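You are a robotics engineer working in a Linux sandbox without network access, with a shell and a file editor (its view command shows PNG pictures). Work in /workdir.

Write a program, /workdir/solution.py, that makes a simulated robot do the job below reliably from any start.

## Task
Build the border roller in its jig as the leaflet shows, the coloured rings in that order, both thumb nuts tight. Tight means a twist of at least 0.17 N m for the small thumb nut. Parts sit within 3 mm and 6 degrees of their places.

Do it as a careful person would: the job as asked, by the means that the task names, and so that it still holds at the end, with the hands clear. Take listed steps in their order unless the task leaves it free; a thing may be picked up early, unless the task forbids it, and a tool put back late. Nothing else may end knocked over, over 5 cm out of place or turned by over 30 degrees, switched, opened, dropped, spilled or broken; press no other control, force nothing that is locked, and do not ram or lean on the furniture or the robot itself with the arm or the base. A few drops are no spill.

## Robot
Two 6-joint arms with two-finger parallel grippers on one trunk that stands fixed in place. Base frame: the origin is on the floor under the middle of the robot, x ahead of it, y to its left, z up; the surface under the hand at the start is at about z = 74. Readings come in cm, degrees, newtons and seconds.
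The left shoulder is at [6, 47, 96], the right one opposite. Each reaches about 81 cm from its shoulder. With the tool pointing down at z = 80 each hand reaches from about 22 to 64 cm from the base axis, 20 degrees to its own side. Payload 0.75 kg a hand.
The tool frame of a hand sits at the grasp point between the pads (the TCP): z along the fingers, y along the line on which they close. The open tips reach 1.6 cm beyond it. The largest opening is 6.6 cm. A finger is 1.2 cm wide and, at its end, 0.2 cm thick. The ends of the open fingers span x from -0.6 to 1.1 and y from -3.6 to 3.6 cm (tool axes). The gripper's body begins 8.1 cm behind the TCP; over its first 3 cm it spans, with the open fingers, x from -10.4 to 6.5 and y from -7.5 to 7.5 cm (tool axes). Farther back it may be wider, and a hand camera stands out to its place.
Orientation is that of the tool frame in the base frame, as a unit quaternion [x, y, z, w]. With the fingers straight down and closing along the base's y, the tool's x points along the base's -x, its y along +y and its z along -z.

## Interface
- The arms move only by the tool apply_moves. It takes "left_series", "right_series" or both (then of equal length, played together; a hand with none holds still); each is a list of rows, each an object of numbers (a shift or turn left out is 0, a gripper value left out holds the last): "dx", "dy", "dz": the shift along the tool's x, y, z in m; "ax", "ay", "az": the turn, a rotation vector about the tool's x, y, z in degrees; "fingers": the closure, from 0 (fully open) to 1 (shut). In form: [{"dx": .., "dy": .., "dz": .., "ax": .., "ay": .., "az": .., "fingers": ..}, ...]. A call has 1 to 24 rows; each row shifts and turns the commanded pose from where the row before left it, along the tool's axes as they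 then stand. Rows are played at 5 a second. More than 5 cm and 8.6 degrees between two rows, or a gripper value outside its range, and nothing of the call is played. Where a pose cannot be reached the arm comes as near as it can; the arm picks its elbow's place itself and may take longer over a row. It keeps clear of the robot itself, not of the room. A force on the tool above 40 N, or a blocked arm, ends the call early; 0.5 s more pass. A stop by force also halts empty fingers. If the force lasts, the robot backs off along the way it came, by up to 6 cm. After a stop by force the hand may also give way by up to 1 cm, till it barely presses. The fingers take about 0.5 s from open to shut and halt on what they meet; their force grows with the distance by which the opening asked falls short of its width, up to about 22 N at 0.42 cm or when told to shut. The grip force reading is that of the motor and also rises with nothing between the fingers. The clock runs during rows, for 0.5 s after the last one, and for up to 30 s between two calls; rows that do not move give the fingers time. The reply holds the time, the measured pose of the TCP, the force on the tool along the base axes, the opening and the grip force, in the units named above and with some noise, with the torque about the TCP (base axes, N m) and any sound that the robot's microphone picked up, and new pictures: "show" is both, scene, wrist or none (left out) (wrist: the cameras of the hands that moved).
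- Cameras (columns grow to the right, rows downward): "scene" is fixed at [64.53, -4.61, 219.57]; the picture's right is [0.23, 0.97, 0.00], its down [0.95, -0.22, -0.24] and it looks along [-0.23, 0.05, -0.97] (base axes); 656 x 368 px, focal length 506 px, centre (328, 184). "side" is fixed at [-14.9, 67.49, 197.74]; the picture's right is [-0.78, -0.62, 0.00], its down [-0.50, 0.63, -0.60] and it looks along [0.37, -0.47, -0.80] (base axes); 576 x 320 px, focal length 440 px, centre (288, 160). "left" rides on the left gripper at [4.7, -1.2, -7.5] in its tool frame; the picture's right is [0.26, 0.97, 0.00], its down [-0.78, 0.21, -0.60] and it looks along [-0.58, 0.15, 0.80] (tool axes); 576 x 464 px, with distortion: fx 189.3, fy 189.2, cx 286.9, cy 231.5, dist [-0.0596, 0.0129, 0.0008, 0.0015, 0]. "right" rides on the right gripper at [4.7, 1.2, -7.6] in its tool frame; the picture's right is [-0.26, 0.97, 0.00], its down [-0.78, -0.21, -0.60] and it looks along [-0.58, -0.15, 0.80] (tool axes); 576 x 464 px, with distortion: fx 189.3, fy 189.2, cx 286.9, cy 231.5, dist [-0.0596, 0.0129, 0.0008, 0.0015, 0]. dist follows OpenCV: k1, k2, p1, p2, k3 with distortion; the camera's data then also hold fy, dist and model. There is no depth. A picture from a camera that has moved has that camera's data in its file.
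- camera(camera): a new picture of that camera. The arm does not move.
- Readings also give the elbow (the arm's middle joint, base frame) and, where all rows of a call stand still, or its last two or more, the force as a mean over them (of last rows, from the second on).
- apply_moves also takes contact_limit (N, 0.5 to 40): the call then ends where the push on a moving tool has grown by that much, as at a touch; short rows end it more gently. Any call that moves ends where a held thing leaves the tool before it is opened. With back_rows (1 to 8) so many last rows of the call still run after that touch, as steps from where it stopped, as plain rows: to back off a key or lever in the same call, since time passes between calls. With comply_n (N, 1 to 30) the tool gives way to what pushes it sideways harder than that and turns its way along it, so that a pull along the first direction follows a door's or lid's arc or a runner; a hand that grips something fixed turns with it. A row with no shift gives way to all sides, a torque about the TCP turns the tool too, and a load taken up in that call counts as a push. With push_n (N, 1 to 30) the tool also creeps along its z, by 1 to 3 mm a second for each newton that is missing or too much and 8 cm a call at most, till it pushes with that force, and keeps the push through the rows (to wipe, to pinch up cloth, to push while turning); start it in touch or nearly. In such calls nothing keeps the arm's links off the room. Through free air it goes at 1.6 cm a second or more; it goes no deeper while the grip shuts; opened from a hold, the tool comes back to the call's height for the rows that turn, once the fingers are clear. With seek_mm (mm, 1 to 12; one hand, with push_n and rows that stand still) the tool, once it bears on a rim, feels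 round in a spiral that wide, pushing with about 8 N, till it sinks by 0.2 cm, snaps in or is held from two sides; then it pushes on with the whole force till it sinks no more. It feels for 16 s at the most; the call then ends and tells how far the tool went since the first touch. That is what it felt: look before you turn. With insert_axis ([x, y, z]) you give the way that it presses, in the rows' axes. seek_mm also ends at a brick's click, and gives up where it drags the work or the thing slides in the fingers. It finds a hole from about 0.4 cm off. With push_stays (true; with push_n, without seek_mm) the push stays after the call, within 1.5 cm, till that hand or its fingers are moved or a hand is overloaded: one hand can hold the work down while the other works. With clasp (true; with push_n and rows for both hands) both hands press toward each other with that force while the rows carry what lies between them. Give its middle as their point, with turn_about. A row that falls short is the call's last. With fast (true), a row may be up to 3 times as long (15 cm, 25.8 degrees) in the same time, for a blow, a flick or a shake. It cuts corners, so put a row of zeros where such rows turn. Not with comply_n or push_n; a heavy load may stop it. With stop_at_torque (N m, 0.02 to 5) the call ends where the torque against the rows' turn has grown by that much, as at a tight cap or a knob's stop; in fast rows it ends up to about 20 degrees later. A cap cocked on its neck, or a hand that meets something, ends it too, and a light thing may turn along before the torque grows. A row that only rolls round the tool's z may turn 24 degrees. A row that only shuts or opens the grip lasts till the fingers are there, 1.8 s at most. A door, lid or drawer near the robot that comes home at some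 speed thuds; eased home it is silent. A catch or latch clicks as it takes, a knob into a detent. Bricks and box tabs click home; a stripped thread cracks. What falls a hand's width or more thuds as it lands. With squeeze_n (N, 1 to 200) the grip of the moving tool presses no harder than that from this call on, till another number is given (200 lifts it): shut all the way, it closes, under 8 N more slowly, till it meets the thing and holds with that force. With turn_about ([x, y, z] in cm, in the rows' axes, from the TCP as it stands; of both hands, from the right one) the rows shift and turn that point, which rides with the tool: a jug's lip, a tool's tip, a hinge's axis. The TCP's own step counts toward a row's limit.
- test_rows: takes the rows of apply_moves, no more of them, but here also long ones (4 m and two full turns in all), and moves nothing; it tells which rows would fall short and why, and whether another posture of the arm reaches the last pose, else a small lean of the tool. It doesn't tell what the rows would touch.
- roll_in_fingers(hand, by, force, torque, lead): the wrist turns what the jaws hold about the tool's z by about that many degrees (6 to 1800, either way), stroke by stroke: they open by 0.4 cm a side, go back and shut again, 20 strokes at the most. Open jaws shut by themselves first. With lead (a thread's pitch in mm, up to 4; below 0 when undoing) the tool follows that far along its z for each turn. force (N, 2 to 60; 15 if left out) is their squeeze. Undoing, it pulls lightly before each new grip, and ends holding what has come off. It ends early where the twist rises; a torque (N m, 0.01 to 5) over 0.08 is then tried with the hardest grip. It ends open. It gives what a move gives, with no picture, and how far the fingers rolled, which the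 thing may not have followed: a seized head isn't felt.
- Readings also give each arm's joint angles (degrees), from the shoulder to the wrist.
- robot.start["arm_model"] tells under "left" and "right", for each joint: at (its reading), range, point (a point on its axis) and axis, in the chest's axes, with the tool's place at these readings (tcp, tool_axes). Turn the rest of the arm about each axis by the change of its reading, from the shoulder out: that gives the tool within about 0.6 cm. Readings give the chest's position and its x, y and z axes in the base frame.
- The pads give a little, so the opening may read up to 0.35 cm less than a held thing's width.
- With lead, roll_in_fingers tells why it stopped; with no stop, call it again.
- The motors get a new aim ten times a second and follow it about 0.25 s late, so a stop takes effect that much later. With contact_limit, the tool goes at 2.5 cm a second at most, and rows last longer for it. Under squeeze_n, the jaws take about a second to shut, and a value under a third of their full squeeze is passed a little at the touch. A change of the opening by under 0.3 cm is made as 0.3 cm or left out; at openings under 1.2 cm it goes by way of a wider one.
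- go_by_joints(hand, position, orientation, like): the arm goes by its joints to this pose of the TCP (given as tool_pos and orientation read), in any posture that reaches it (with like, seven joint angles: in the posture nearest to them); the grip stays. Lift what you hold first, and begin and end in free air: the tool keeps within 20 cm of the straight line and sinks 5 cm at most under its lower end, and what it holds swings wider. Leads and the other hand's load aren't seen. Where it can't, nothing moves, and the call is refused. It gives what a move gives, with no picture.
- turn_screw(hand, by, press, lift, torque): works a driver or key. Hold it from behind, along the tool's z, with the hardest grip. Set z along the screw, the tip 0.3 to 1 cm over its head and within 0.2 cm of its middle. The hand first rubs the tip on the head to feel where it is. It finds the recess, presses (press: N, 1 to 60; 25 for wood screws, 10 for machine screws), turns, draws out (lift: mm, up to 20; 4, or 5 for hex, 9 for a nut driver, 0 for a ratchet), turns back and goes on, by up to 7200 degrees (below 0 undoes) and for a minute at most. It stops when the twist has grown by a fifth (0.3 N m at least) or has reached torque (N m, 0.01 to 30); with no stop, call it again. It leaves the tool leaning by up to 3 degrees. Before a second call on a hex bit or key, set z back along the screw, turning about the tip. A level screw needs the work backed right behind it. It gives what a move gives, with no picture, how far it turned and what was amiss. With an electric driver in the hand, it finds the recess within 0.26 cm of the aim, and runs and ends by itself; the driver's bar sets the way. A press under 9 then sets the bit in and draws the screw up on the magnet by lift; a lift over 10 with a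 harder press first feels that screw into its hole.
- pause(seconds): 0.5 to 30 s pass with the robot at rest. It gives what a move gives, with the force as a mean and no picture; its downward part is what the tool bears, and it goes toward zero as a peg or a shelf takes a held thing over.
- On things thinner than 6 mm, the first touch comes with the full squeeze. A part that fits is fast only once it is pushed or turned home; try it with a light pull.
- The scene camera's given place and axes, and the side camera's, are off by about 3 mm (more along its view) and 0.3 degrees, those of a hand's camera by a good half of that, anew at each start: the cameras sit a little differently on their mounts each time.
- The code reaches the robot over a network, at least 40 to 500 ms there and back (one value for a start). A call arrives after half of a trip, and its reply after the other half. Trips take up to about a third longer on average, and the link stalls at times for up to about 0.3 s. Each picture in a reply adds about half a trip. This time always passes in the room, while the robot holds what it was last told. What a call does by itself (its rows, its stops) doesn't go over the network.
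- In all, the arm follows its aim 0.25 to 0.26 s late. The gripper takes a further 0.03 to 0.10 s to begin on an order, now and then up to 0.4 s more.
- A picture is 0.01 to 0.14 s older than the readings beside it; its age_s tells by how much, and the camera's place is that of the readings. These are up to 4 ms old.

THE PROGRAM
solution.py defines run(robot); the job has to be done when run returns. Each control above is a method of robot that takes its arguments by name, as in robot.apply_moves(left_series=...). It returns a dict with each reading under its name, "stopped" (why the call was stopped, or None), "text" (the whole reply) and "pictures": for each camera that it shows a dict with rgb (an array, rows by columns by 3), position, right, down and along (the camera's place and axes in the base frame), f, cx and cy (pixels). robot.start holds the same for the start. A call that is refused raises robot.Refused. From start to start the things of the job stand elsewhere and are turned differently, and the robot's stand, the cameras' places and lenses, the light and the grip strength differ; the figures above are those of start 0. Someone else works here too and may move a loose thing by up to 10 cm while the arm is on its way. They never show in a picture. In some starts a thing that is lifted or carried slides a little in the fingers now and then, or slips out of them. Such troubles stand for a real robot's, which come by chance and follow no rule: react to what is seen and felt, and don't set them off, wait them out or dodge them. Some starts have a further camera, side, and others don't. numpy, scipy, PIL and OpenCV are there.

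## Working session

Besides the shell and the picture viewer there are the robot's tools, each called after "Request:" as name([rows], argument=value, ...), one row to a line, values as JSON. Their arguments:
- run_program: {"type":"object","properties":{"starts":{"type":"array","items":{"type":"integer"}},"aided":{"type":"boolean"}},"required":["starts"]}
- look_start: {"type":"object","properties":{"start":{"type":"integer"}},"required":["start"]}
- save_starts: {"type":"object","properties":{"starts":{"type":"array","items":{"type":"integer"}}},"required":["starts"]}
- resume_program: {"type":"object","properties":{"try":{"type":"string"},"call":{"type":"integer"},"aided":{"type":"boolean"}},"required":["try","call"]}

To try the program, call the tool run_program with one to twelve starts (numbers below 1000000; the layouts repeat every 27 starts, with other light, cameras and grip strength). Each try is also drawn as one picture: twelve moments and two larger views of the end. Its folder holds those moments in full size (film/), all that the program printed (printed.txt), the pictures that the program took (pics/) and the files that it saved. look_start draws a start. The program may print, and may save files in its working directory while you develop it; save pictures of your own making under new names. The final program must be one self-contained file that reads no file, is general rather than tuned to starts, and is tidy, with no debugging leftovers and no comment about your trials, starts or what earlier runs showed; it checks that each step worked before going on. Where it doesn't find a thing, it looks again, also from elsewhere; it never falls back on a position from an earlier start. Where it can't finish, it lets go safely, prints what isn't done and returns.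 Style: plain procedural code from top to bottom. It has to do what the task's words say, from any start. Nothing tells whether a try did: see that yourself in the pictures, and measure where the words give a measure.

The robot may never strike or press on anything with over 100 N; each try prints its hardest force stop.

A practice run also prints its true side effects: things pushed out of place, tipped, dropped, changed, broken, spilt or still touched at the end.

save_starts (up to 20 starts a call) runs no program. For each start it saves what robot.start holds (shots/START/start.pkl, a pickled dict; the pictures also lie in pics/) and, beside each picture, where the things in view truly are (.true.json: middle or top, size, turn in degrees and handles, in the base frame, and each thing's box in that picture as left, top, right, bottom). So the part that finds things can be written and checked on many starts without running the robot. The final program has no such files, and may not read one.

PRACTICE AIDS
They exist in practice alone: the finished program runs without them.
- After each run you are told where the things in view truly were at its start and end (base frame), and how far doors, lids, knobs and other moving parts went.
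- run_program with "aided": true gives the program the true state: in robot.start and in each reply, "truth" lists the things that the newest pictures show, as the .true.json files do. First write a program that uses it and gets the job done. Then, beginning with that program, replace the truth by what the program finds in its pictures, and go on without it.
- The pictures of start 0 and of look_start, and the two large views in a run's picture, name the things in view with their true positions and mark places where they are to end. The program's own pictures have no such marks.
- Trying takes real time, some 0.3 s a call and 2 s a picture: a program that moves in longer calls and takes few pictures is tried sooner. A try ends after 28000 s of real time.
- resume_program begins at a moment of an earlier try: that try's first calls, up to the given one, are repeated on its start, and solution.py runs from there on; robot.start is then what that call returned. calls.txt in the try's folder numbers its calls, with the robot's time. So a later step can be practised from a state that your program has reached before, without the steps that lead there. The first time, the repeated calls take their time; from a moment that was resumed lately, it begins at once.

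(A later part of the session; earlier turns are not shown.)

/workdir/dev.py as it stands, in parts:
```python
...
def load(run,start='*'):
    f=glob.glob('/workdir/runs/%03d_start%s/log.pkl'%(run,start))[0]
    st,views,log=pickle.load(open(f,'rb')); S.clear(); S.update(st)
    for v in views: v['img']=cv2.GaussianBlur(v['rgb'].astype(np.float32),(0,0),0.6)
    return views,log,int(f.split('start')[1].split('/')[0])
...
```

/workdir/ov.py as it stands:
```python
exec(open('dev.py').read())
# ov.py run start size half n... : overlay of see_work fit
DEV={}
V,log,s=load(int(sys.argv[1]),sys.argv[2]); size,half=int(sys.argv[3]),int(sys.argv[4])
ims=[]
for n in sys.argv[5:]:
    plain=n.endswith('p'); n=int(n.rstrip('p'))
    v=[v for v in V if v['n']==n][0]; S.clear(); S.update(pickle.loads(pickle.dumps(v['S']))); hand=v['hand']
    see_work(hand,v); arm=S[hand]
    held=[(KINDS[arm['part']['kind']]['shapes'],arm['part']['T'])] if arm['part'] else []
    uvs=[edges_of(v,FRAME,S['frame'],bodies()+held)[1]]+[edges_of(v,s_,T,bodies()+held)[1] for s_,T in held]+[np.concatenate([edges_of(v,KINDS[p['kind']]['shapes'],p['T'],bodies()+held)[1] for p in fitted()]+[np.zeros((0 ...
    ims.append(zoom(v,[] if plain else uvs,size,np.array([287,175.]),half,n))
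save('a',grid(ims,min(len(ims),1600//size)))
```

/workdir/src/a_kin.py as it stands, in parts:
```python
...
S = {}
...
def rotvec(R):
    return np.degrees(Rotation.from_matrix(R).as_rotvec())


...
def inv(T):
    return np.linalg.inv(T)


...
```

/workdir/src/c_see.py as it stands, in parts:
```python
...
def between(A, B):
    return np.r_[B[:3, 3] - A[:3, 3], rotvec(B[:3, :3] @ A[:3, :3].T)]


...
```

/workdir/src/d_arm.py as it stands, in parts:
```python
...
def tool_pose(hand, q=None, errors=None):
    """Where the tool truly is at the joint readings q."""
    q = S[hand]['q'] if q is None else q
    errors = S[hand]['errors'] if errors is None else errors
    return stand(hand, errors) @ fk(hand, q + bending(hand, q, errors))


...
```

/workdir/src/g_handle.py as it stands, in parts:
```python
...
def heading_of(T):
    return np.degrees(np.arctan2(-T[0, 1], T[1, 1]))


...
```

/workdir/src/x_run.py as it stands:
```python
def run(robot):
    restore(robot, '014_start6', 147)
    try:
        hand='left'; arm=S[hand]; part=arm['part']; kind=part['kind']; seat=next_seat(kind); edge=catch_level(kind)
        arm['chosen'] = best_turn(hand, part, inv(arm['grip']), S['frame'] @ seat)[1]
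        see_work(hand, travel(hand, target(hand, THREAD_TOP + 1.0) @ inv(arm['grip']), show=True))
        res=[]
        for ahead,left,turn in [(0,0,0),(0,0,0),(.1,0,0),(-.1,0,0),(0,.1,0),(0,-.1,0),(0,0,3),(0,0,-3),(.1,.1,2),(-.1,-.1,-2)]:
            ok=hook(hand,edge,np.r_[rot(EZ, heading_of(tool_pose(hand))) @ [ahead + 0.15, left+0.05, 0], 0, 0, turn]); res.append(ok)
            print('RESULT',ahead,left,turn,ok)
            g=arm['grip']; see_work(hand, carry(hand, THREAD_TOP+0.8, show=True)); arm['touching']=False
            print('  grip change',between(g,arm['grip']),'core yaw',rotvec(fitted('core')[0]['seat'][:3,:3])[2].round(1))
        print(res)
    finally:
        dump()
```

Request:
resume_program(try="014_start6", call=147)

```text
start 6: the program ran to its end; ended at 405 s after 60 calls; force stops 0; side effects: br ring5 is still touched; picture: runs/019_start6/film.png
truly, at the start (base frame, cm): white bush middle [33.8, 5.0, 75.3], turned -169.0 degrees; square core middle [57.6, 11.3, 79.1], turned -177.0 degrees; black bar ring middle [46.8, 34.2, 75.3], turned -174.0 degrees; red dot ring middle [48.4, -20.5, 75.4], turned -13.0 degrees; yellow diamond ring middle [30.7, 21.4, 75.4], turned 145.0 degrees; green leaf ring middle [35.1, -38.7, 75.7], turned 67.0 degrees; yellow diamond ring middle [57.4, 23.2, 75.4], turned -62.0 degrees; red dot ring middle [44.5, 12.5, 75.4], turned -25.0 degrees; black bar ring middle [34.2, -14.0, 75.3], turned 143.0 degrees; end disc middle [44.2, -34.3, 75.3], turned 133.0 degrees; white bush middle [34.2, -1.9, 75.3], turned -163.0 degrees; blue side plate middle [55.5, -26.5, 76.0], turned -90.0 degrees; small thumb nut middle [59.0, -14.1, 75.6], turned 48.0 degrees; small thumb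 nut middle [55.9, -19.2, 75.6], turned 88.0 degrees; blue roller frame middle [49.5, -4.6, 81.4], turned -90.0 degrees; roller work board middle [46.0, -1.0, 76.0], turned -90.0 degrees
truly, at the end (base frame, cm): white bush middle [34.1, 4.7, 75.3], turned -170.0 degrees; square core middle [50.0, 2.8, 80.5], turned -130.0 degrees; black bar ring middle [50.0, 2.8, 77.1], turned 50.0 degrees; red dot ring middle [48.6, -20.8, 75.4], turned -13.0 degrees; yellow diamond ring middle [31.0, 21.1, 75.4], turned 145.0 degrees; green leaf ring middle [35.3, -39.0, 75.7], turned 66.0 degrees; yellow diamond ring middle [57.7, 22.9, 75.4], turned -62.0 degrees; red dot ring middle [49.9, 3.0, 88.9], turned -129.0 degrees; black bar ring middle [34.4, -14.3, 75.3], turned 143.0 degrees; end disc middle [44.4, -34.6, 75.3], turned 132.0 degrees; blue side plate middle [55.7, -26.8, 76.0], turned -90.0 degrees; small thumb nut middle [59.2, -14.4, 75.6], turned 48.0 degrees; small thumb nut middle [56.1, -19.5, 75.6], turned 88.0 degrees; blue roller frame middle [49.6, -4.8, 81.5], turned -92.0 degrees; roller work board middle [46.3, -1.3, 76.0], turned -90.0 degrees; border roller leaflet middle [75.5, -5.9, 87.3], turned -96.0 degrees
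0.1,0.1 y-0.1 F 0.4 | level n155 f0.09 l-0.07 z-0.64 t0.1,-0.3 y-0.2 F -2.2 | RESULT 0 0 0 True
  grip change [ 0.07 -0.04 -0.23  0.32  0.56  0.09] core yaw 40.5
hover n158 f0.01 l-0.04 z0.46 t0.0,-0.1 y-0.2 F 1.8 | slid n159 f0.11 l0.08 z-0.40 t-0.1,0.4 y0.1 F 2.4 | level n160 f-0.04 l-0.04 z-0.78 t0.1,0.1 y-0.1 F -2.6 | RESULT 0 0 0 True
  grip change [ 0.02 -0.    0.   -0.06  0.   -0.  ] core yaw 40.5
hover n164 f0.05 l-0.03 z0.44 t0.2,0.1 y-0.1 F 2.0 | slid n165 f0.17 l0.27 z0.17 t0.1,-0.3 y0.6 F 6.6 | level n166 f-0.07 l0.10 z-0.27 t-0.0,-0.2 y0.3 F -1.5 | RESULT 0.1 0 0 False
  grip change [ 0.   -0.01 -0.01 -0.03  0.06  0.02] core yaw 43.9
hover n171 f0.11 l0.13 z0.52 t-0.2,-0.2 y0.3 F -3.3 | slid n172 f0.11 l0.31 z0.12 t0.2,-0.0 y0.2 F 6.3 | level n173 f0.19 l0.25 z0.15 t0.3,-0.9 y0.5 F 3.0 | RESULT -0.1 0 0 False
  grip change [ 0.01 -0.01 -0.01  0.06  0.03  0.05] core yaw 49.4
hover n177 f0.03 l-0.05 z0.48 t-0.2,-0.1 y0.1 F 2.0 | slid n178 f-0.00 l-0.01 z-0.49 t-0.2,0.6 y0.1 F 3.6 | level n179 f0.01 l-0.05 z-0.60 t-0.0,0.3 y0.1 F -1.1 | RESULT 0 0.1 0 True
  grip change [ 0.   -0.   -0.   -0.16  0.14 -0.04] core yaw 50.5
hover n182 f0.03 l-0.06 z0.40 t-0.1,0.1 y0.1 F 1.6 | slid n183 f-0.01 l0.04 z-0.56 t-0.0,0.4 y0.1 F 2.8 | level n184 f-0.00 l-0.00 z-0.67 t-0.2,0.1 y0.1 F -2.8 | RESULT 0 -0.1 0 True
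  grip change [ 0.01 -0.   -0.02 -0.08  0.12  0.01] core yaw 50.8
hover n187 f0.09 l-0.04 z0.52 t-0.0,-0.1 y-0.2 F 0.5 | slid n188 f-0.02 l-0.04 z-0.47 t-0.1,0.6 y-0.0 F 3.2 | level n189 f-0.02 l-0.07 z-0.74 t-0.3,0.1 y0.0 F -2.0 | RESULT 0 0 3 True
  grip change [ 0.    0.   -0.    0.03  0.01  0.04] core yaw 53.2
hover n193 f-0.04 l-0.05 z0.41 t-0.2,-0.1 y0.0 F 2.0 | slid n194 f-0.02 l-0.03 z-0.59 t-0.2,0.4 y-0.0 F 1.2 | level n195 f-0.01 l-0.05 z-0.70 t-0.1,0.2 y-0.2 F -2.7 | RESULT 0 0 -3 True
  grip change [ 0.01  0.01 -0.   -0.08  0.04 -0.01] core yaw 50.6
hover n198 f0.00 l0.01 z0.41 t0.1,0.1 y-0.1 F 2.2 | slid n199 f0.22 l0.26 z0.09 t0.2,-0.1 y0.4 F 7.9 | level n200 f0.25 l0.10 z0.06 t0.1,-0.8 y0.1 F 3.2 | RESULT 0.1 0.1 2 False
  grip change [-0.   -0.01 -0.   -0.04  0.09 -0.02] core yaw 53.4
hover n204 f0.00 l-0.01 z0.43 t-0.1,-0.1 y-0.2 F 2.0 | slid n205 f0.07 l0.08 z-0.48 t0.1,0.1 y-0.0 F 2.3 | level n206 f0.02 l0.04 z-0.63 t-0.1,0.0 y0.1 F -2.4 | RESULT -0.1 -0.1 -2 True
  grip change [-0.01  0.01 -0.01 -0.02  0.03  0.07] core yaw 51.4
[np.True_, np.True_, np.False_, np.False_, np.True_, np.True_, np.True_, np.True_, np.False_, np.True_]
```

```bash
cd /workdir && python - <<'E'
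exec(open('dev.py').read())
V,log,s=load(19)
for v in V: print(v['n'],round(heading_of(tool_pose('left',v['q']))),v['q'],between(S['board'],v['S']['jig'])[[0,1,5]],rotvec((inv(v['S']['jig'])@v['S']['frame'])[:3,:3]))
for n,name,kw,r in log:
    if n in (158,159,160,164,165,166,177,178,179,198,199,200): print(n,len(kw['left_series']),r['left_tool_pos'],r['left_force'],r['left_wrist_torque'])
E
python ov.py 19 6 400 110 149 161 167 174 180 201 207 207p
```

```text
149 -76 [ 40.01  38.18  66.5   20.64  50.41 -46.69] [-0.06 -0.    0.05] [0.01 0.1  0.38]
156 -75 [ 40.2   37.94  67.67  20.45  49.28 -45.88] [-0.06 -0.04 -0.07] [-0.24  0.12  0.99]
161 -74 [ 40.34  38.36  67.43  19.64  48.33 -44.29] [-0.04 -0.04 -0.02] [-0.24  0.05  0.2 ]
167 -73 [ 40.31  38.4   67.39  19.63  48.15 -43.79] [-0.06 -0.03 -0.07] [-0.26  0.14  0.67]
174 -72 [ 40.46  38.59  67.25  19.01  47.73 -42.38] [-0.05 -0.05 -0.12] [-0.17 -0.01 -1.55]
180 -67 [ 41.33  37.72  68.7   15.43  45.36 -34.7 ] [-0.03 -0.05 -0.16] [-0.19 -0.02 -1.75]
185 -66 [ 41.43  37.85  68.58  15.61  45.2  -34.08] [ 0.01 -0.1  -0.18] [-0.2  -0.02 -1.83]
190 -65 [ 41.51  37.67  69.15  16.    44.63 -33.5 ] [ 0.   -0.08 -0.16] [-0.24  0.03 -1.74]
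196 -63 [ 41.94  37.36  69.58  14.03  43.83 -29.99] [-0.02 -0.05 -0.13] [-0.19  0.02 -1.63]
201 -66 [ 41.49  37.72  68.66  15.3   45.07 -33.5 ] [ 0.02 -0.07 -0.11] [-0.15 -0.05 -1.71]
207 -63 [ 41.98  37.97  68.6   13.9   43.99 -29.89] [ 0.23 -0.35 -0.2 ] [-0.2   0.02 -1.96]
158 1 [49.63, 4.05, 87.08] [2.0, -0.8, 1.8] [0.08, 0.09, -0.1]
159 9 [49.76, 3.73, 86.22] [-8.8, 7.4, 2.4] [-0.07, -0.03, 0.04]
160 6 [49.5, 3.46, 85.91] [9.1, -7.0, -2.6] [0.12, 0.06, -0.06]
164 2 [49.63, 3.85, 87.05] [1.2, -0.6, 2.0] [0.08, 0.07, -0.07]
165 7 [49.94, 3.6, 86.79] [-11.2, 9.9, 6.6] [0.04, 0.13, 0.03]
166 8 [49.62, 3.39, 86.42] [7.1, -6.6, -1.5] [0.07, 0.06, -0.05]
177 2 [49.82, 3.91, 87.14] [-1.1, 0.7, 2.0] [0.0, -0.06, 0.04]
178 8 [49.87, 3.68, 86.17] [-10.1, 9.3, 3.6] [0.03, 0.01, 0.05]
179 6 [49.75, 3.25, 86.12] [6.6, -5.6, -1.1] [0.17, 0.14, -0.05]
198 2 [49.92, 3.83, 87.04] [2.2, 0.1, 2.2] [0.08, 0.07, -0.1]
199 8 [50.26, 3.5, 86.72] [-11.8, 10.6, 7.9] [0.06, 0.12, -0.03]
200 8 [50.07, 3.03, 86.74] [5.8, -5.5, 3.2] [0.15, 0.13, -0.03]
```

View /workdir/v/a.png

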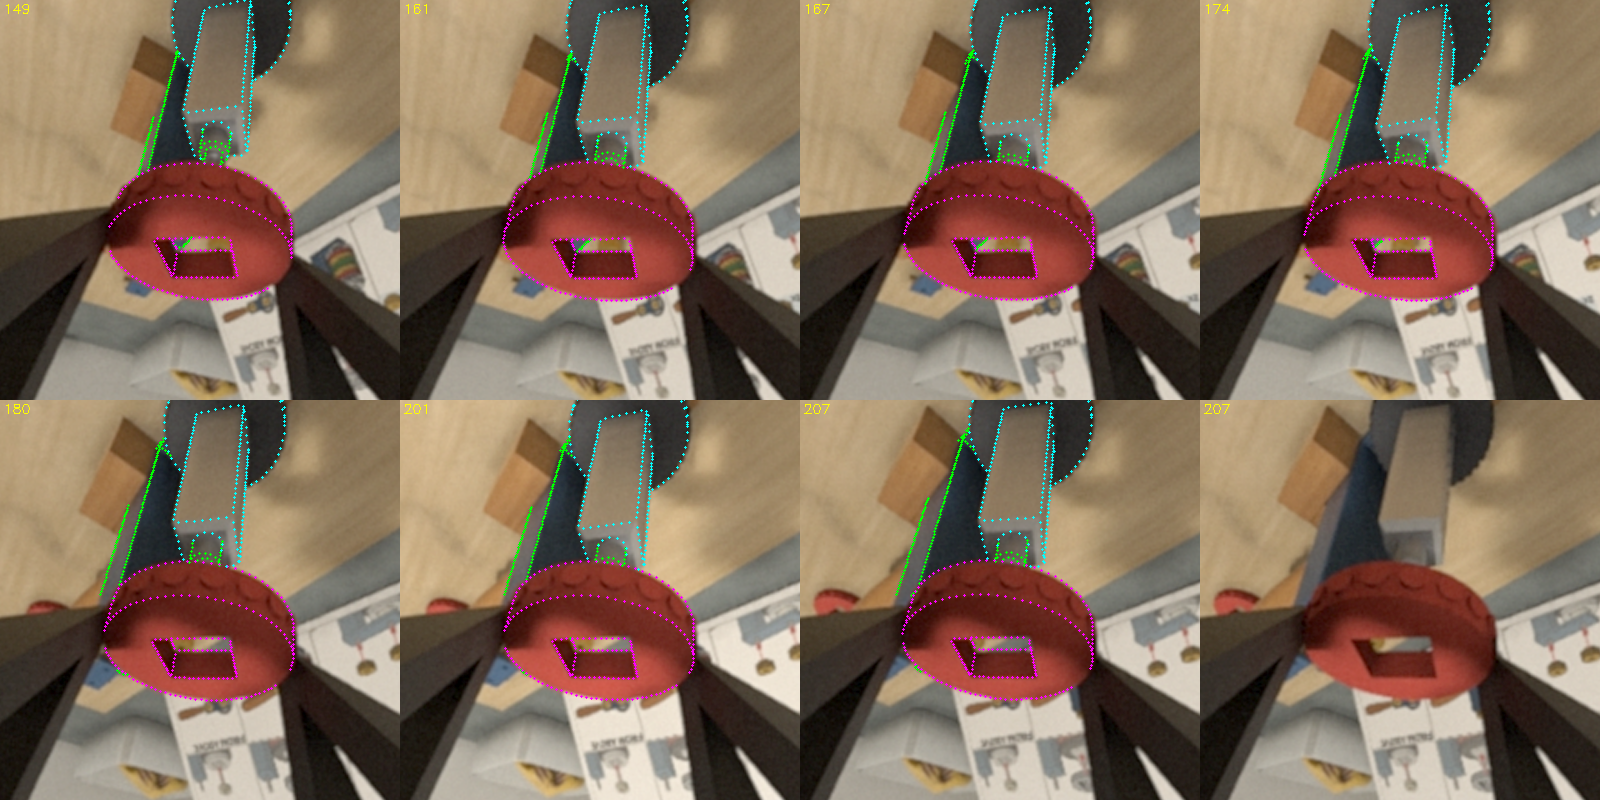

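```bash
cd /workdir && ls && wc -l src/*.py && cat build.sh && cat src/a_kin.py src/b_edge.py
```

```text
__pycache__
build.sh
dev.py
dims.py
ev.py
kin0.py
loc0.pkl
mos.py
off.py
oh.py
ov.py
pics
runs
shots
solution.py
src
start0
sv.py
t1.py
t10.py
t11.py
t12.py
t13.py
t14.py
t15.py
t16.py
t17.py
t18.py
t19.py
t2.py
t20.py
t21.py
t22.py
t23.py
t24.py
t3.py
t4.py
t5.py
t6.py
t7.py
t8.py
t9.py
tr.py
v
  112 src/a_kin.py
  162 src/b_edge.py
  241 src/c_see.py
  115 src/d_arm.py
  209 src/e_move.py
   83 src/f_survey.py
  201 src/g_handle.py
   63 src/h_fit.py
  160 src/i_stack.py
   15 src/x_run.py
   86 src/x_survey.py
   27 src/z_dev.py
 1474 total
#!/bin/sh
cd /workdir; cat src/[a-k]_*.py src/z_dev.py ${1:-src/x_run.py} > solution.py; python -m py_compile solution.py
import numpy as np
import cv2
from scipy.spatial import ConvexHull
from scipy.spatial.transform import Rotation

EX, EY, EZ = np.eye(3)
SIDE = {'left': 1, 'right': -1}
UPPER_ARM = np.array([5.955, 0.0, 30.0])
FOREARM = 30.0
HAND = 19.99
JOINT_LOW = np.array([-170, -100, 24, -165, 8, -170.0])
JOINT_HIGH = np.array([170, 68, 165, 165, 122, 170.0])
S = {}


# ---------------------------------------------------------------- geometry

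def rot(axis, degrees):
    return cv2.Rodrigues(np.asarray(axis, float) * np.radians(degrees))[0]


def rotvec(R):
    return np.degrees(Rotation.from_matrix(R).as_rotvec())


def pose(R=np.eye(3), p=(0, 0, 0)):
    T = np.eye(4)
    T[:3, :3], T[:3, 3] = R, p
    return T


def inv(T):
    return np.linalg.inv(T)


def squared(T):
    """The pose T with its axes made exactly square to each other."""
    u, _, vt = np.linalg.svd(T[:3, :3])
    return pose(u @ vt, T[:3, 3])


def apply(T, points):
    return np.asarray(points, float) @ T[:3, :3].T + T[:3, 3]


def shifted(T, by):
    return pose(T[:3, :3], T[:3, 3] + by)


def unit(v):
    return v / np.maximum(np.linalg.norm(v, axis=-1, keepdims=True), 1e-9)


def wrap(angle, period=360.0):
    return (angle + period / 2) % period - period / 2


def leaning(heading, lean):
    """Tool orientation with level jaws whose fingers lean from straight down toward a heading."""
    return rot(EZ, heading) @ rot(EY, 180 - lean)


def shoulder(hand):
    return np.array([6.0, 47.0 * SIDE[hand], 96.0])


def links(hand, q):
    """Elbow, wrist and tool pose at the joint angles q."""
    s = SIDE[hand]
    R = rot(EZ, -s * q[0]) @ rot(EY, q[1])
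    elbow = shoulder(hand) + R @ UPPER_ARM
    R = R @ rot(EY, q[2])
    wrist = elbow + FOREARM * R[:, 2]
    R = R @ rot(EZ, -s * q[3]) @ rot(EY, q[4]) @ rot(EZ, -s * q[5])
    return elbow, wrist, pose(R, wrist + HAND * R[:, 2])


def fk(hand, q):
    return links(hand, q)[2]


def ik(hand, T):
    """Joint angles (elbow up) for a tool pose, or None beyond the arm's length."""
    s = SIDE[hand]
    w = T[:3, 3] - HAND * T[:3, 2] - shoulder(hand)
    upper = np.linalg.norm(UPPER_ARM)
    crank = np.degrees(np.arctan2(UPPER_ARM[0], UPPER_ARM[2]))
    c = (w @ w - upper ** 2 - FOREARM ** 2) / (2 * upper * FOREARM)
    if abs(c) > 1:
        return None
    bend = np.arccos(c)
    heading = np.degrees(np.arctan2(w[1], w[0]))
    q1 = np.degrees(np.arctan2(np.hypot(w[0], w[1]), w[2]) - np.arctan2(FOREARM * np.sin(bend), upper + FOREARM * c)) - crank
    q2 = np.degrees(bend) + crank
    M = (rot(EZ, heading) @ rot(EY, q1 + q2)).T @ T[:3, :3]
    q3, q4, q5 = np.degrees([np.arctan2(M[1, 2], M[0, 2]), np.arccos(np.clip(M[2, 2], -1, 1)), np.arctan2(M[2, 1], -M[2, 0])])
    return np.array([-s * heading, q1, q2, -s * q3, q4, -s * q5])


def read_joints(hand, reply):
    """Joint angles that fit all the readings of an arm, finer than the rounded angles alone."""
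    q0 = np.delete(np.array(reply[hand + '_joint angles'], float), 2)
    R = Rotation.from_quat(reply[hand + '_orientation']).as_matrix()

    def misfit(q):
        elbow, _, T = links(hand, q)
        return np.concatenate([(q - q0) / 0.035, (T[:3, 3] - reply[hand + '_tool_pos']) / 0.007,
                               (elbow - reply[hand + '_elbow']) / 0.012, rotvec(T[:3, :3] @ R.T) / 0.07])
    r = misfit(q0)
    J = np.stack([(misfit(q0 + 0.01 * e) - r) / 0.01 for e in np.eye(6)], 1)
    return q0 - np.linalg.lstsq(J, r, rcond=None)[0]


# ---------------------------------------------------------------- cameras

def camera_pose(picture):
    return squared(pose(np.stack([picture['right'], picture['down'], picture['along']], 1), picture['position']))


def to_pixels(view, c):
    """Pixels of points given in the camera's axes."""
    z = np.maximum(c[..., 2], 0.05)
    x, y = c[..., 0] / z, c[..., 1] / z
    k1, k2, p1, p2, k3 = view['dist']
    r = np.minimum(x * x + y * y, 9.0)
    g = 1 + r * (k1 + r * (k2 + r * k3))
    x, y = x * g + 2 * p1 * x * y + p2 * (r + 2 * x * x), y * g + p1 * (r + 2 * y * y) + 2 * p2 * x * y
    return np.stack([x * view['K'][0, 0] + view['K'][0, 2], y * view['K'][1, 1] + view['K'][1, 2]], -1)


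def project(view, points):
    return to_pixels(view, apply(inv(view['T']), points))


def in_picture(view, c, margin=4):
    uv = to_pixels(view, c)
    h, w = view['rgb'].shape[:2]
    inside = (uv[..., 0] > margin) & (uv[..., 0] < w - 1 - margin) & (uv[..., 1] > margin) & (uv[..., 1] < h - 1 - margin)
    return inside & (c[..., 2] > 1) & (np.hypot(c[..., 0], c[..., 1]) < 2.2 * c[..., 2])


def make_view(picture, T):
    K = np.array([[picture['f'], 0, picture['cx']], [0, picture.get('fy', picture['f']), picture['cy']], [0, 0, 1.0]])
    rgb = np.asarray(picture['rgb'])[..., :3]
    return {'rgb': rgb, 'img': cv2.GaussianBlur(rgb.astype(np.float32), (0, 0), 0.6), 'K': K, 'T': T,
            'dist': np.array(picture.get('dist', np.zeros(5)), float), 'fingers': []}


# ---------------------------------------------------------------- shapes and their edges

def box(x, y, z, hole=False):
    """An upright box from its ranges in x, y and z."""
    r = np.array([x, y, z], float)
    return {'round': False, 'hole': hole, 'centre': r.mean(1), 'half': (r[:, 1] - r[:, 0]) / 2}


def cylinder(radius, z, at=(0, 0), hole=False):
    return {'round': True, 'hole': hole, 'centre': np.array([at[0], at[1], (z[0] + z[1]) / 2]),
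            'half': np.array([radius, radius, (z[1] - z[0]) / 2])}


def crossing(shape, start, way, grow):
    """From where to where the lines start + t * way run inside a shape that is grown by a margin."""
    o, half = start - shape['centre'], shape['half'] + grow
    way = np.where(np.abs(way) < 1e-9, 1e-9, way)
    a, b = (-half - o) / way, (half - o) / way
    t0, t1 = np.minimum(a, b), np.maximum(a, b)
    if not shape['round']:
        return t0.max(1), t1.min(1)
    A, B = (way[:, :2] ** 2).sum(1), (o[:, :2] * way[:, :2]).sum(1)
    disc = B * B - A * ((o[:, :2] ** 2).sum(1) - half[0] ** 2)
    root = np.sqrt(np.maximum(disc, 0))
    return np.maximum((-B - root) / A, t0[:, 2]), np.where(disc > 0, np.minimum((-B + root) / A, t1[:, 2]), -1e9)


def blocked(shapes, points, eye, grow):
    """Which lines of sight from points to the eye a body hides; all in the body's axes."""
    way = eye - points
    holes = [crossing(s, points, way, 0.02) for s in shapes if s['hole']] if grow < 0 else []
    hidden = np.zeros(len(points), bool)
    for shape in shapes:
        if not shape['hole']:
            t0, t1 = crossing(shape, points, way, grow)
            t0, t1 = np.maximum(t0, 0), np.minimum(t1, 1)
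            hit = t1 > t0
            for h0, h1 in holes:
                hit &= ~((h0 <= t0) & (h1 >= t1))
            hidden |= hit
    return hidden


def behind_fingers(view, c):
    """Which points, given in the camera's axes, the fingers of its hand hide."""
    hidden = np.zeros(len(c), bool)
    for planes in view['fingers']:
        slope = c @ planes[:, :3].T
        t = -planes[:, 3] / np.where(np.abs(slope) < 1e-9, 1e-9, slope)
        hidden |= np.where(slope < 0, t, 0).max(1) < np.where(slope > 0, t, 1).min(1).clip(max=1)
    return hidden


def outline(shapes, eye, spacing):
    """Points and directions along all edges of a body as an eye would meet them."""
    points, ways = [], []

    def line(a, b):
        length = np.linalg.norm(b - a)
        end = min(0.3, 0.8 * spacing / length)
        t = np.linspace(end, 1 - end, int(np.clip(length / spacing, 1, 60)))
        points.append(a + t[:, None] * (b - a))
        ways.append(np.tile((b - a) / length, (len(t), 1)))
    for shape in shapes:
        c, h = shape['centre'], shape['half']
        if shape['round']:
            a = np.linspace(0, 2 * np.pi, int(np.clip(2 * np.pi * h[0] / spacing, 10, 90)), endpoint=False)
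            for z in (-h[2], h[2]):
                points.append(c + np.c_[h[0] * np.cos(a), h[0] * np.sin(a), np.full(len(a), z)])
                ways.append(np.c_[-np.sin(a), np.cos(a), 0 * a])
            d = (eye - c)[:2]
            if not shape['hole'] and np.linalg.norm(d) > 1.05 * h[0]:
                for a in np.arctan2(d[1], d[0]) + np.array([-1, 1]) * np.arccos(h[0] / np.linalg.norm(d)):
                    rim = c + h[0] * np.array([np.cos(a), np.sin(a), 0])
                    line(rim - h[2] * EZ, rim + h[2] * EZ)
        else:
            for k in range(3):
                for a, b in ((1, 1), (1, -1), (-1, 1), (-1, -1)):
                    middle = c + np.roll([0, a, b], k) * h
                    line(middle - h * np.eye(3)[k], middle + h * np.eye(3)[k])
    return np.concatenate(points), np.concatenate(ways)


def visible_edges(view, shapes, Z, others=(), pixels=3.0):
    """Edge points of a body at the pose Z in the camera's axes that the camera sees: points, pixels, normals."""
    eye = inv(Z)[:3, 3]
    nearest = min(np.linalg.norm(eye - s['centre']) for s in shapes)
    points, ways = outline(shapes, eye, pixels * nearest / view['K'][0, 0])
    c = apply(Z, points)
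    seen = in_picture(view, c) & ~blocked(shapes, points, eye, -0.015) & ~behind_fingers(view, c)
    for other, at in others:
        back = inv(at)
        seen &= ~blocked(other, apply(back, c), back[:3, 3], -0.015)
    points, ways, c = points[seen], ways[seen], c[seen]
    uv = to_pixels(view, c)
    along = unit(to_pixels(view, c + 0.01 * ways @ Z[:3, :3].T) - uv)
    return points, uv, along[:, ::-1] * [1, -1]


def contrast_profiles(view, uv, normals, reach):
    """Strength of the colour step across each edge point, at offsets of half a pixel."""
    offsets = np.arange(-reach - 1, reach + 1.01, 0.5)
    along = normals[:, ::-1] * [1, -1]
    colour = 0
    for t in (-1, 0, 1):
        at = (uv[:, None] + offsets[None, :, None] * normals[:, None] + t * along[:, None]).astype(np.float32)
        colour = colour + cv2.remap(view['img'], at[..., 0], at[..., 1], cv2.INTER_CUBIC, borderMode=cv2.BORDER_REPLICATE) / 3
    step = colour[:, 2:] - colour[:, :-2]
    grey = step.mean(-1, keepdims=True)
    return offsets[1:-1], np.linalg.norm(grey + 2 * (step - grey), axis=-1)


def find_edges(view, uv, normals, reach):
    """Offset of the likeliest edge along each normal, and how far it can be trusted."""
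    offsets, strength = contrast_profiles(view, uv, normals, reach)
    peak = (strength[:, 1:-1] >= strength[:, :-2]) & (strength[:, 1:-1] > strength[:, 2:])
    merit = np.sqrt(strength[:, 1:-1]) * np.exp(-0.5 * (offsets[1:-1] / (0.7 * reach)) ** 2) * peak
    i, k = np.argmax(merit, 1) + 1, np.arange(len(uv))
    a, b, c = strength[k, i - 1], strength[k, i], strength[k, i + 1]
    offset = offsets[i] + 0.5 * np.clip(0.5 * (a - c) / np.minimum(a - 2 * b + c, -1e-6), -1, 1)
    gap = uv[None] - uv[:, None]
    across = np.abs(np.einsum('ijk,ik->ij', gap, normals))
    beside = np.abs(np.einsum('ijk,ik->ij', gap, normals[:, ::-1] * [1, -1]))
    crowded = ((across > 0.7) & (across < 2.8) & (beside < 2.0) & (np.abs(normals @ normals.T) > 0.8)).any(1)
    return offset, peak.any(1) * b ** 2 / (b ** 2 + 25) * np.where(crowded, 0.08, 1.0)
```

```bash
cd /workdir && cat src/c_see.py
```

```text
# ---------------------------------------------------------------- the things of the job

def wheel(radius, height, tone, count):
    shapes = [cylinder(radius, (0, height)), box((-1.03, 1.03), (-1.03, 1.03), (0, height), hole=True)]
    return {'shapes': shapes, 'radius': radius, 'height': height, 'hole': 1.3, 'width': 2 * radius, 'period': 90, 'tone': tone, 'count': count}


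def collar(radius, height, bore, tone):
    shapes = [cylinder(radius, (0, height)), cylinder(bore, (0, height), hole=True)]
    return {'shapes': shapes, 'radius': radius, 'height': height, 'hole': bore, 'width': 2 * radius, 'period': 0, 'tone': tone, 'count': 2}


# A tone is the darkest and the brightest level, red over green, blue over green and the spread of these two,
# all as logarithms and measured against the wood of the board.
STEEL = (-0.7, 0.8, -0.12, 0.22, 0.10)
KINDS = {
    'bush': collar(1.1, 0.8, 0.525, (0.05, 1.5, -0.14, 0.23, 0.11)),
    'black ring': wheel(2.65, 0.8, (-2.2, -0.6, -0.12, 0.23, 0.12), 2),
    'red ring': wheel(2.6, 1.0, (-2.5, 0.0, 0.80, 0.10, 0.28), 2),
    'yellow ring': wheel(2.6, 1.0, (-0.9, 0.8, 0.04, -0.75, 0.22), 2),
    'green ring': wheel(2.6, 1.6, (-2.0, 0.2, -0.58, -0.25, 0.20), 1),
    'core': {'shapes': [cylinder(2.2, (0, 0.5)), box((-1, 1), (-1, 1), (0.5, 8.5)), cylinder(0.525, (0, 8.5), hole=True)],
             'radius': 2.2, 'height': 0.5, 'hole': 0.0, 'width': 2.0, 'period': 90, 'tone': STEEL, 'count': 1},
    'end disc': wheel(2.2, 0.8, STEEL, 1),
    'side plate': {'shapes': [box((-1.5, 1.5), (-3.8, 3.8), (0, 0.6))] + [cylinder(0.355, (0, 0.6), (0, y), hole=True) for y in (-2.37, 2.37)],
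                   'radius': 1.7, 'height': 0.6, 'hole': 0.0, 'width': 3.0, 'period': 180, 'tone': (-1.8, 0.2, -0.55, 0.60, 0.17), 'count': 1},
    'nut': collar(1.18, 1.4, 0.31, (-1.2, 1.0, 0.06, -0.50, 0.18)),
}
# The board and its jig, from the middle of the board's top; the frame, from the foot of its axle.
BOARD_HALF = np.array([16.0, 40.0])
BOARD_THICK = 0.9
BOARD = [box((-16, 16), (-40, 40), (-BOARD_THICK, 0))]
JIG = [box((-0.07, 1.96), (-3.6, 0.57), (0, 3.17)), box((5.04, 7.07), (-3.6, 0.57), (0, 3.17)),
       box((1.96, 5.04), (-3.6, -1.9), (0, 3.17)), box((1.32, 5.68), (5.78, 6.78), (0, 0.52))]
FRAME_IN_JIG = pose(p=(3.5, 4.2, 0.0))
PLATE_REST = 0.8
BASE = 0.58
SHOULDER = 10.8
THREAD_TOP = 13.1
STUD = (0, -4.75)
FRAME = [box((-1.49, 1.49), (-5.99, -3.52), (0, SHOULDER)), box((-1.49, 1.49), (-3.52, 1.5), (0, BASE)), cylinder(0.495, (BASE, SHOULDER)),
         cylinder(0.28, (SHOULDER, THREAD_TOP)), cylinder(0.28, (SHOULDER, THREAD_TOP), STUD)]
HANDLE = [box((-1.3, 1.3), (-17, -6), (4.6, 7.2))]


def resting(kind, xy, yaw, tipped=False):
    """Pose of a part that lies at a place: on the board, on the table, or tipped over the board's edge."""
    local = apply(inv(S['board']), [xy[0], xy[1], 0])[:2]
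    k = int(np.argmax(np.abs(local) - BOARD_HALF))
    beyond, radius = abs(local[k]) - BOARD_HALF[k], KINDS[kind]['radius']
    R, z = rot(EZ, yaw), S['board'][2, 3] - BOARD_THICK * (beyond > 0)
    if tipped:
        slope = min(BOARD_THICK / (radius + max(beyond, 0.15)), 0.8)
        R = rot(np.cross(EZ, S['board'][:3, k] * np.sign(local[k])), np.degrees(np.arcsin(slope))) @ R
        z = S['board'][2, 3] - BOARD_THICK + radius * slope
    return pose(R, (xy[0], xy[1], z))


def overhang(xy):
    return np.max(np.abs(apply(inv(S['board']), [xy[0], xy[1], 0])[:2]) - BOARD_HALF)


def bodies(but=None):
    """Shapes and poses of everything on the board that may hide or hinder."""
    return ([(JIG, S['jig']), (FRAME + HANDLE, S['frame'])]
            + [(KINDS[p['kind']]['shapes'], p['T']) for p in S['parts'] if p is not but and p['state'] in ('loose', 'fitted')])


# ---------------------------------------------------------------- fitting shapes to pictures

def nudged(T, step):
    return pose(rot(step[3:], 1) @ T[:3, :3], T[:3, 3] + step[:3])


def between(A, B):
    return np.r_[B[:3, 3] - A[:3, 3], rotvec(B[:3, :3] @ A[:3, :3].T)]


def slopes(view, points, uv, normals, centre):
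    """Pixels by which edge points move along their normals as their body shifts and turns about a centre."""
    slope = np.stack([((project(view, points + 0.01 * e) - uv) * normals).sum(1) / 0.01 for e in np.eye(3)], 1)
    return np.c_[slope, np.radians(np.cross(points - centre, slope))]


def edges_of(view, shapes, T, others):
    back = inv(view['T'])
    near = [(s, back @ at) for s, at in others if s is not shapes]
    points, uv, normals = visible_edges(view, shapes, back @ T, near)
    return apply(T, points), uv, normals


def edge_misfits(view, shapes, T, others, reach):
    points, uv, normals = edges_of(view, shapes, T, others)
    if len(uv) < 4:
        return np.zeros((0, 6)), np.zeros(0), np.zeros(0)
    return (slopes(view, points, uv, normals, T[:3, 3]),) + find_edges(view, uv, normals, reach)


def robust_step(J, offset, weight, gone, spread, reach):
    """The step that best closes the offsets, with outliers played down and a pull back to the first guess."""
    step = np.zeros(J.shape[1])
    for scale in (1.0, 0.6, 0.4, 0.25, 0.25, 0.25):
        w = 2 * weight / (1 + ((offset - J @ step) / (scale * reach)) ** 2)
        step = np.linalg.solve(J.T * w @ J + np.diag(1 / spread ** 2), J.T @ (w * offset) - gone / spread ** 2)
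    return step


def fit(views, shapes, T, spread, others=(), reaches=(4, 3, 2, 2), guess=None):
    """Pose of a body fitted to its edges, and the share of those edges that were found."""
    guess, match = T if guess is None else guess, 0.0
    for reach in reaches:
        J, offset, weight = map(np.concatenate, zip(*[edge_misfits(view, shapes, T, others, reach) for view in views]))
        step = robust_step(J, offset, weight, between(guess, T), np.array(spread, float), reach)
        T = nudged(T, step)
        match = (weight * np.exp(-0.5 * ((offset - J @ step) / 0.6) ** 2)).sum() / (len(weight) + 8)
    return T, match


def best_shift(views, shapes, T, steps, others=()):
    """The step, out of many small ones, that lays a body's edges on most edges of the pictures, and its score."""
    total, count = np.zeros(len(steps)), 8
    for view in views:
        points, uv, normals = edges_of(view, shapes, T, others)
        if len(uv):
            J = slopes(view, points, uv, normals, T[:3, 3])
            moves = steps @ J.T
            offsets, strength = contrast_profiles(view, uv, normals, int(min(np.abs(moves).max(), 25)) + 1)
            merit = strength / (strength + 12)
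            merit = merit - merit.mean(1, keepdims=True)
            at = np.clip(np.rint((moves - offsets[0]) * 2).astype(int), 0, len(offsets) - 1)
            total += merit[np.arange(len(uv)), at].sum(1)
            count += len(uv)
    return nudged(T, steps[np.argmax(total)]), total.max() / count


def shifts(reach, step, heights=(0,)):
    span = np.arange(-reach, reach + step / 2, step)
    return np.array([(x, y, z, 0, 0, 0) for x in span for y in span for z in heights], float)


def fit_loose(views, kind, xy, others, reach=0.6):
    """Pose of a loose part that lies near a place, however it is turned, and how well it matches."""
    info, beyond, fits = KINDS[kind], overhang(xy), []
    for tipped in [False] + [True] * bool(-0.6 < beyond < info['radius']):
        starts = [resting(kind, xy, yaw, tipped) for yaw in np.arange(0, max(info['period'], 1), 10)]
        heights = (0, PLATE_REST) if kind == 'side plate' else (0, BOARD_THICK * np.sign(beyond)) if abs(beyond) < 0.6 and not tipped else (0,)
        T = max((best_shift(views, info['shapes'], T, shifts(reach, reach / 5, heights), others) for T in starts), key=lambda b: b[1])[0]
        tilt = 4.0 if tipped else 0.3
        fits.append(fit(views, info['shapes'], T, (0.5, 0.5, 0.15, tilt, tilt, 10), others, (3, 2, 2)))
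    return max(fits, key=lambda f: f[1])


# ---------------------------------------------------------------- finding things by their colour

def sample(view, points):
    """Logarithms of the colours at points, and which of the points the camera sees past its fingers."""
    c = apply(inv(view['T']), points.reshape(-1, 3))
    seen = in_picture(view, c, 1)
    seen[seen] = ~behind_fingers(view, c[seen])
    uv = to_pixels(view, c).reshape(points.shape[:2] + (2,)).astype(np.float32)
    return np.log(cv2.remap(view['img'], uv[..., 0], uv[..., 1], cv2.INTER_LINEAR) + 3), seen.reshape(points.shape[:2])


def lattice(T, half, step):
    x, y = np.meshgrid(np.arange(-half[0], half[0] + 1e-6, step), np.arange(-half[1], half[1] + 1e-6, step), indexing='ij')
    return apply(T, np.stack([x, y, 0 * x], -1))


def wood_colour(view):
    colour, seen = sample(view, lattice(S['board'], BOARD_HALF - 2, 1.0))
    colour = colour[seen] if seen.any() else colour.reshape(-1, 3)
    return np.median(colour[colour[:, 0] >= np.percentile(colour[:, 0], 40)], 0)


def likeness(colour, tone):
    dark, bright, red, blue, spread = tone
    level = colour[..., 1]
    hue = ((colour[..., 0] - level - red) ** 2 + (colour[..., 2] - level - blue) ** 2) / spread ** 2
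    return np.exp(-0.5 * (hue + ((level - np.clip(level, dark, bright)) / 0.15) ** 2))


def find_board(view, table):
    """Pose of the board: the rectangle of its size that is warmest in colour against its surroundings."""
    step, band = 0.4, 4
    inner = np.ones(np.rint(2 * BOARD_HALF / step).astype(int), np.float32)
    inner[band:-band, band:-band] = 0
    pattern = np.pad(inner, band, constant_values=-inner.sum() / (2 * band * (sum(inner.shape) + 2 * band)))
    best = (0, None)
    for yaw in np.arange(-30, 30.1, 0.5):
        points = lattice(pose(rot(EZ, yaw), (46, 0, table + BOARD_THICK)), (40, 70), step)
        colour, seen = sample(view, points)
        warmth = seen * np.clip((np.exp(colour[..., 0]) - np.exp(colour[..., 2])) / 45, 0, 1)
        score = cv2.matchTemplate(warmth.astype(np.float32), pattern, cv2.TM_CCORR) / inner.sum()
        i, j = np.unravel_index(np.argmax(score), score.shape)
        if score[i, j] > best[0]:
            best = (score[i, j], pose(rot(EZ, yaw), (points[i, j] + points[i + len(pattern) - 1, j + pattern.shape[1] - 1]) / 2))
    return best[1] if best[0] > 0.25 else None


def colour_spots(views, kind):
    """Places, best first, where the pictures show a patch of a part's colour and size."""
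    info, step = KINDS[kind], 0.25
    points = lattice(S['board'], BOARD_HALF + 13, step)
    off_board = (np.abs(apply(inv(S['board']), points)[..., :2]) > BOARD_HALF + 0.5).any(-1)
    points[..., 2] += 0.8 * info['height'] + PLATE_REST * (kind == 'side plate') - BOARD_THICK * off_board
    r = np.linalg.norm(lattice(np.eye(4), (5.5, 5.5), step), axis=-1)
    gap = 4.0 if kind == 'side plate' else info['radius'] + 0.45
    inside = ((r > info['hole']) & (r < info['radius'] - 0.1)).astype(np.float32)
    around = ((r > gap) & (r < gap + 0.9)).astype(np.float32)
    total, count = 0, 1e-3
    for view in views:
        colour, seen = sample(view, points)
        eye = view['T'][:3, 3]
        seen[seen] = ~blocked(FRAME + HANDLE, apply(inv(S['frame']), points[seen]), apply(inv(S['frame']), eye), 0.25)
        like, seen = (likeness(colour - wood_colour(view), info['tone']) * seen).astype(np.float32), seen.astype(np.float32)
        means = [cv2.filter2D(like, -1, k) / (cv2.filter2D(seen, -1, k) + 1) for k in (inside, around)]
        ray = eye - points
        sharpness = np.minimum(view['K'][0, 0] * ray[..., 2] / (ray ** 2).sum(-1) / 5, 1.5) * unit(ray)[..., 2]
        weight = sharpness ** 2 * np.clip(cv2.filter2D(seen, -1, inside / inside.sum()) * 2 - 1, 0, 1)
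        total, count = total + weight * (means[0] - means[1]), count + weight
    score, spots = total / (count + 0.05), []
    score[(np.abs(apply(inv(S['frame']), points)[..., :2] - (0, -2.2)) < (2.5, 5)).all(-1)] = 0
    while len(spots) < 7 and score.max() > 0.1:
        at = points.reshape(-1, 3)[np.argmax(score)]
        spots.append((at[:2], score.max()))
        score[np.linalg.norm(points - at, axis=-1) < gap + 1] = 0
    return spots


def find_parts(views, kind, others):
    """Poses of the likely parts of a kind with their merit, best first, judged by colour and by edges."""
    found = []
    for xy, colour in colour_spots(views, kind):
        at = np.r_[xy, S['board'][2, 3]]
        close = [v for v in views if sample(v, at[None, None])[1][0, 0]]
        close = sorted(close, key=lambda v: np.linalg.norm(v['T'][:3, 3] - at) / v['K'][0, 0])[:3]
        if close:
            T, match = fit_loose(close, kind, xy, others, 1.5 if kind in ('core', 'side plate') else 0.6)
            found.append((T, np.sqrt(colour) * match))
    return sorted(found, key=lambda f: -f[1])
```

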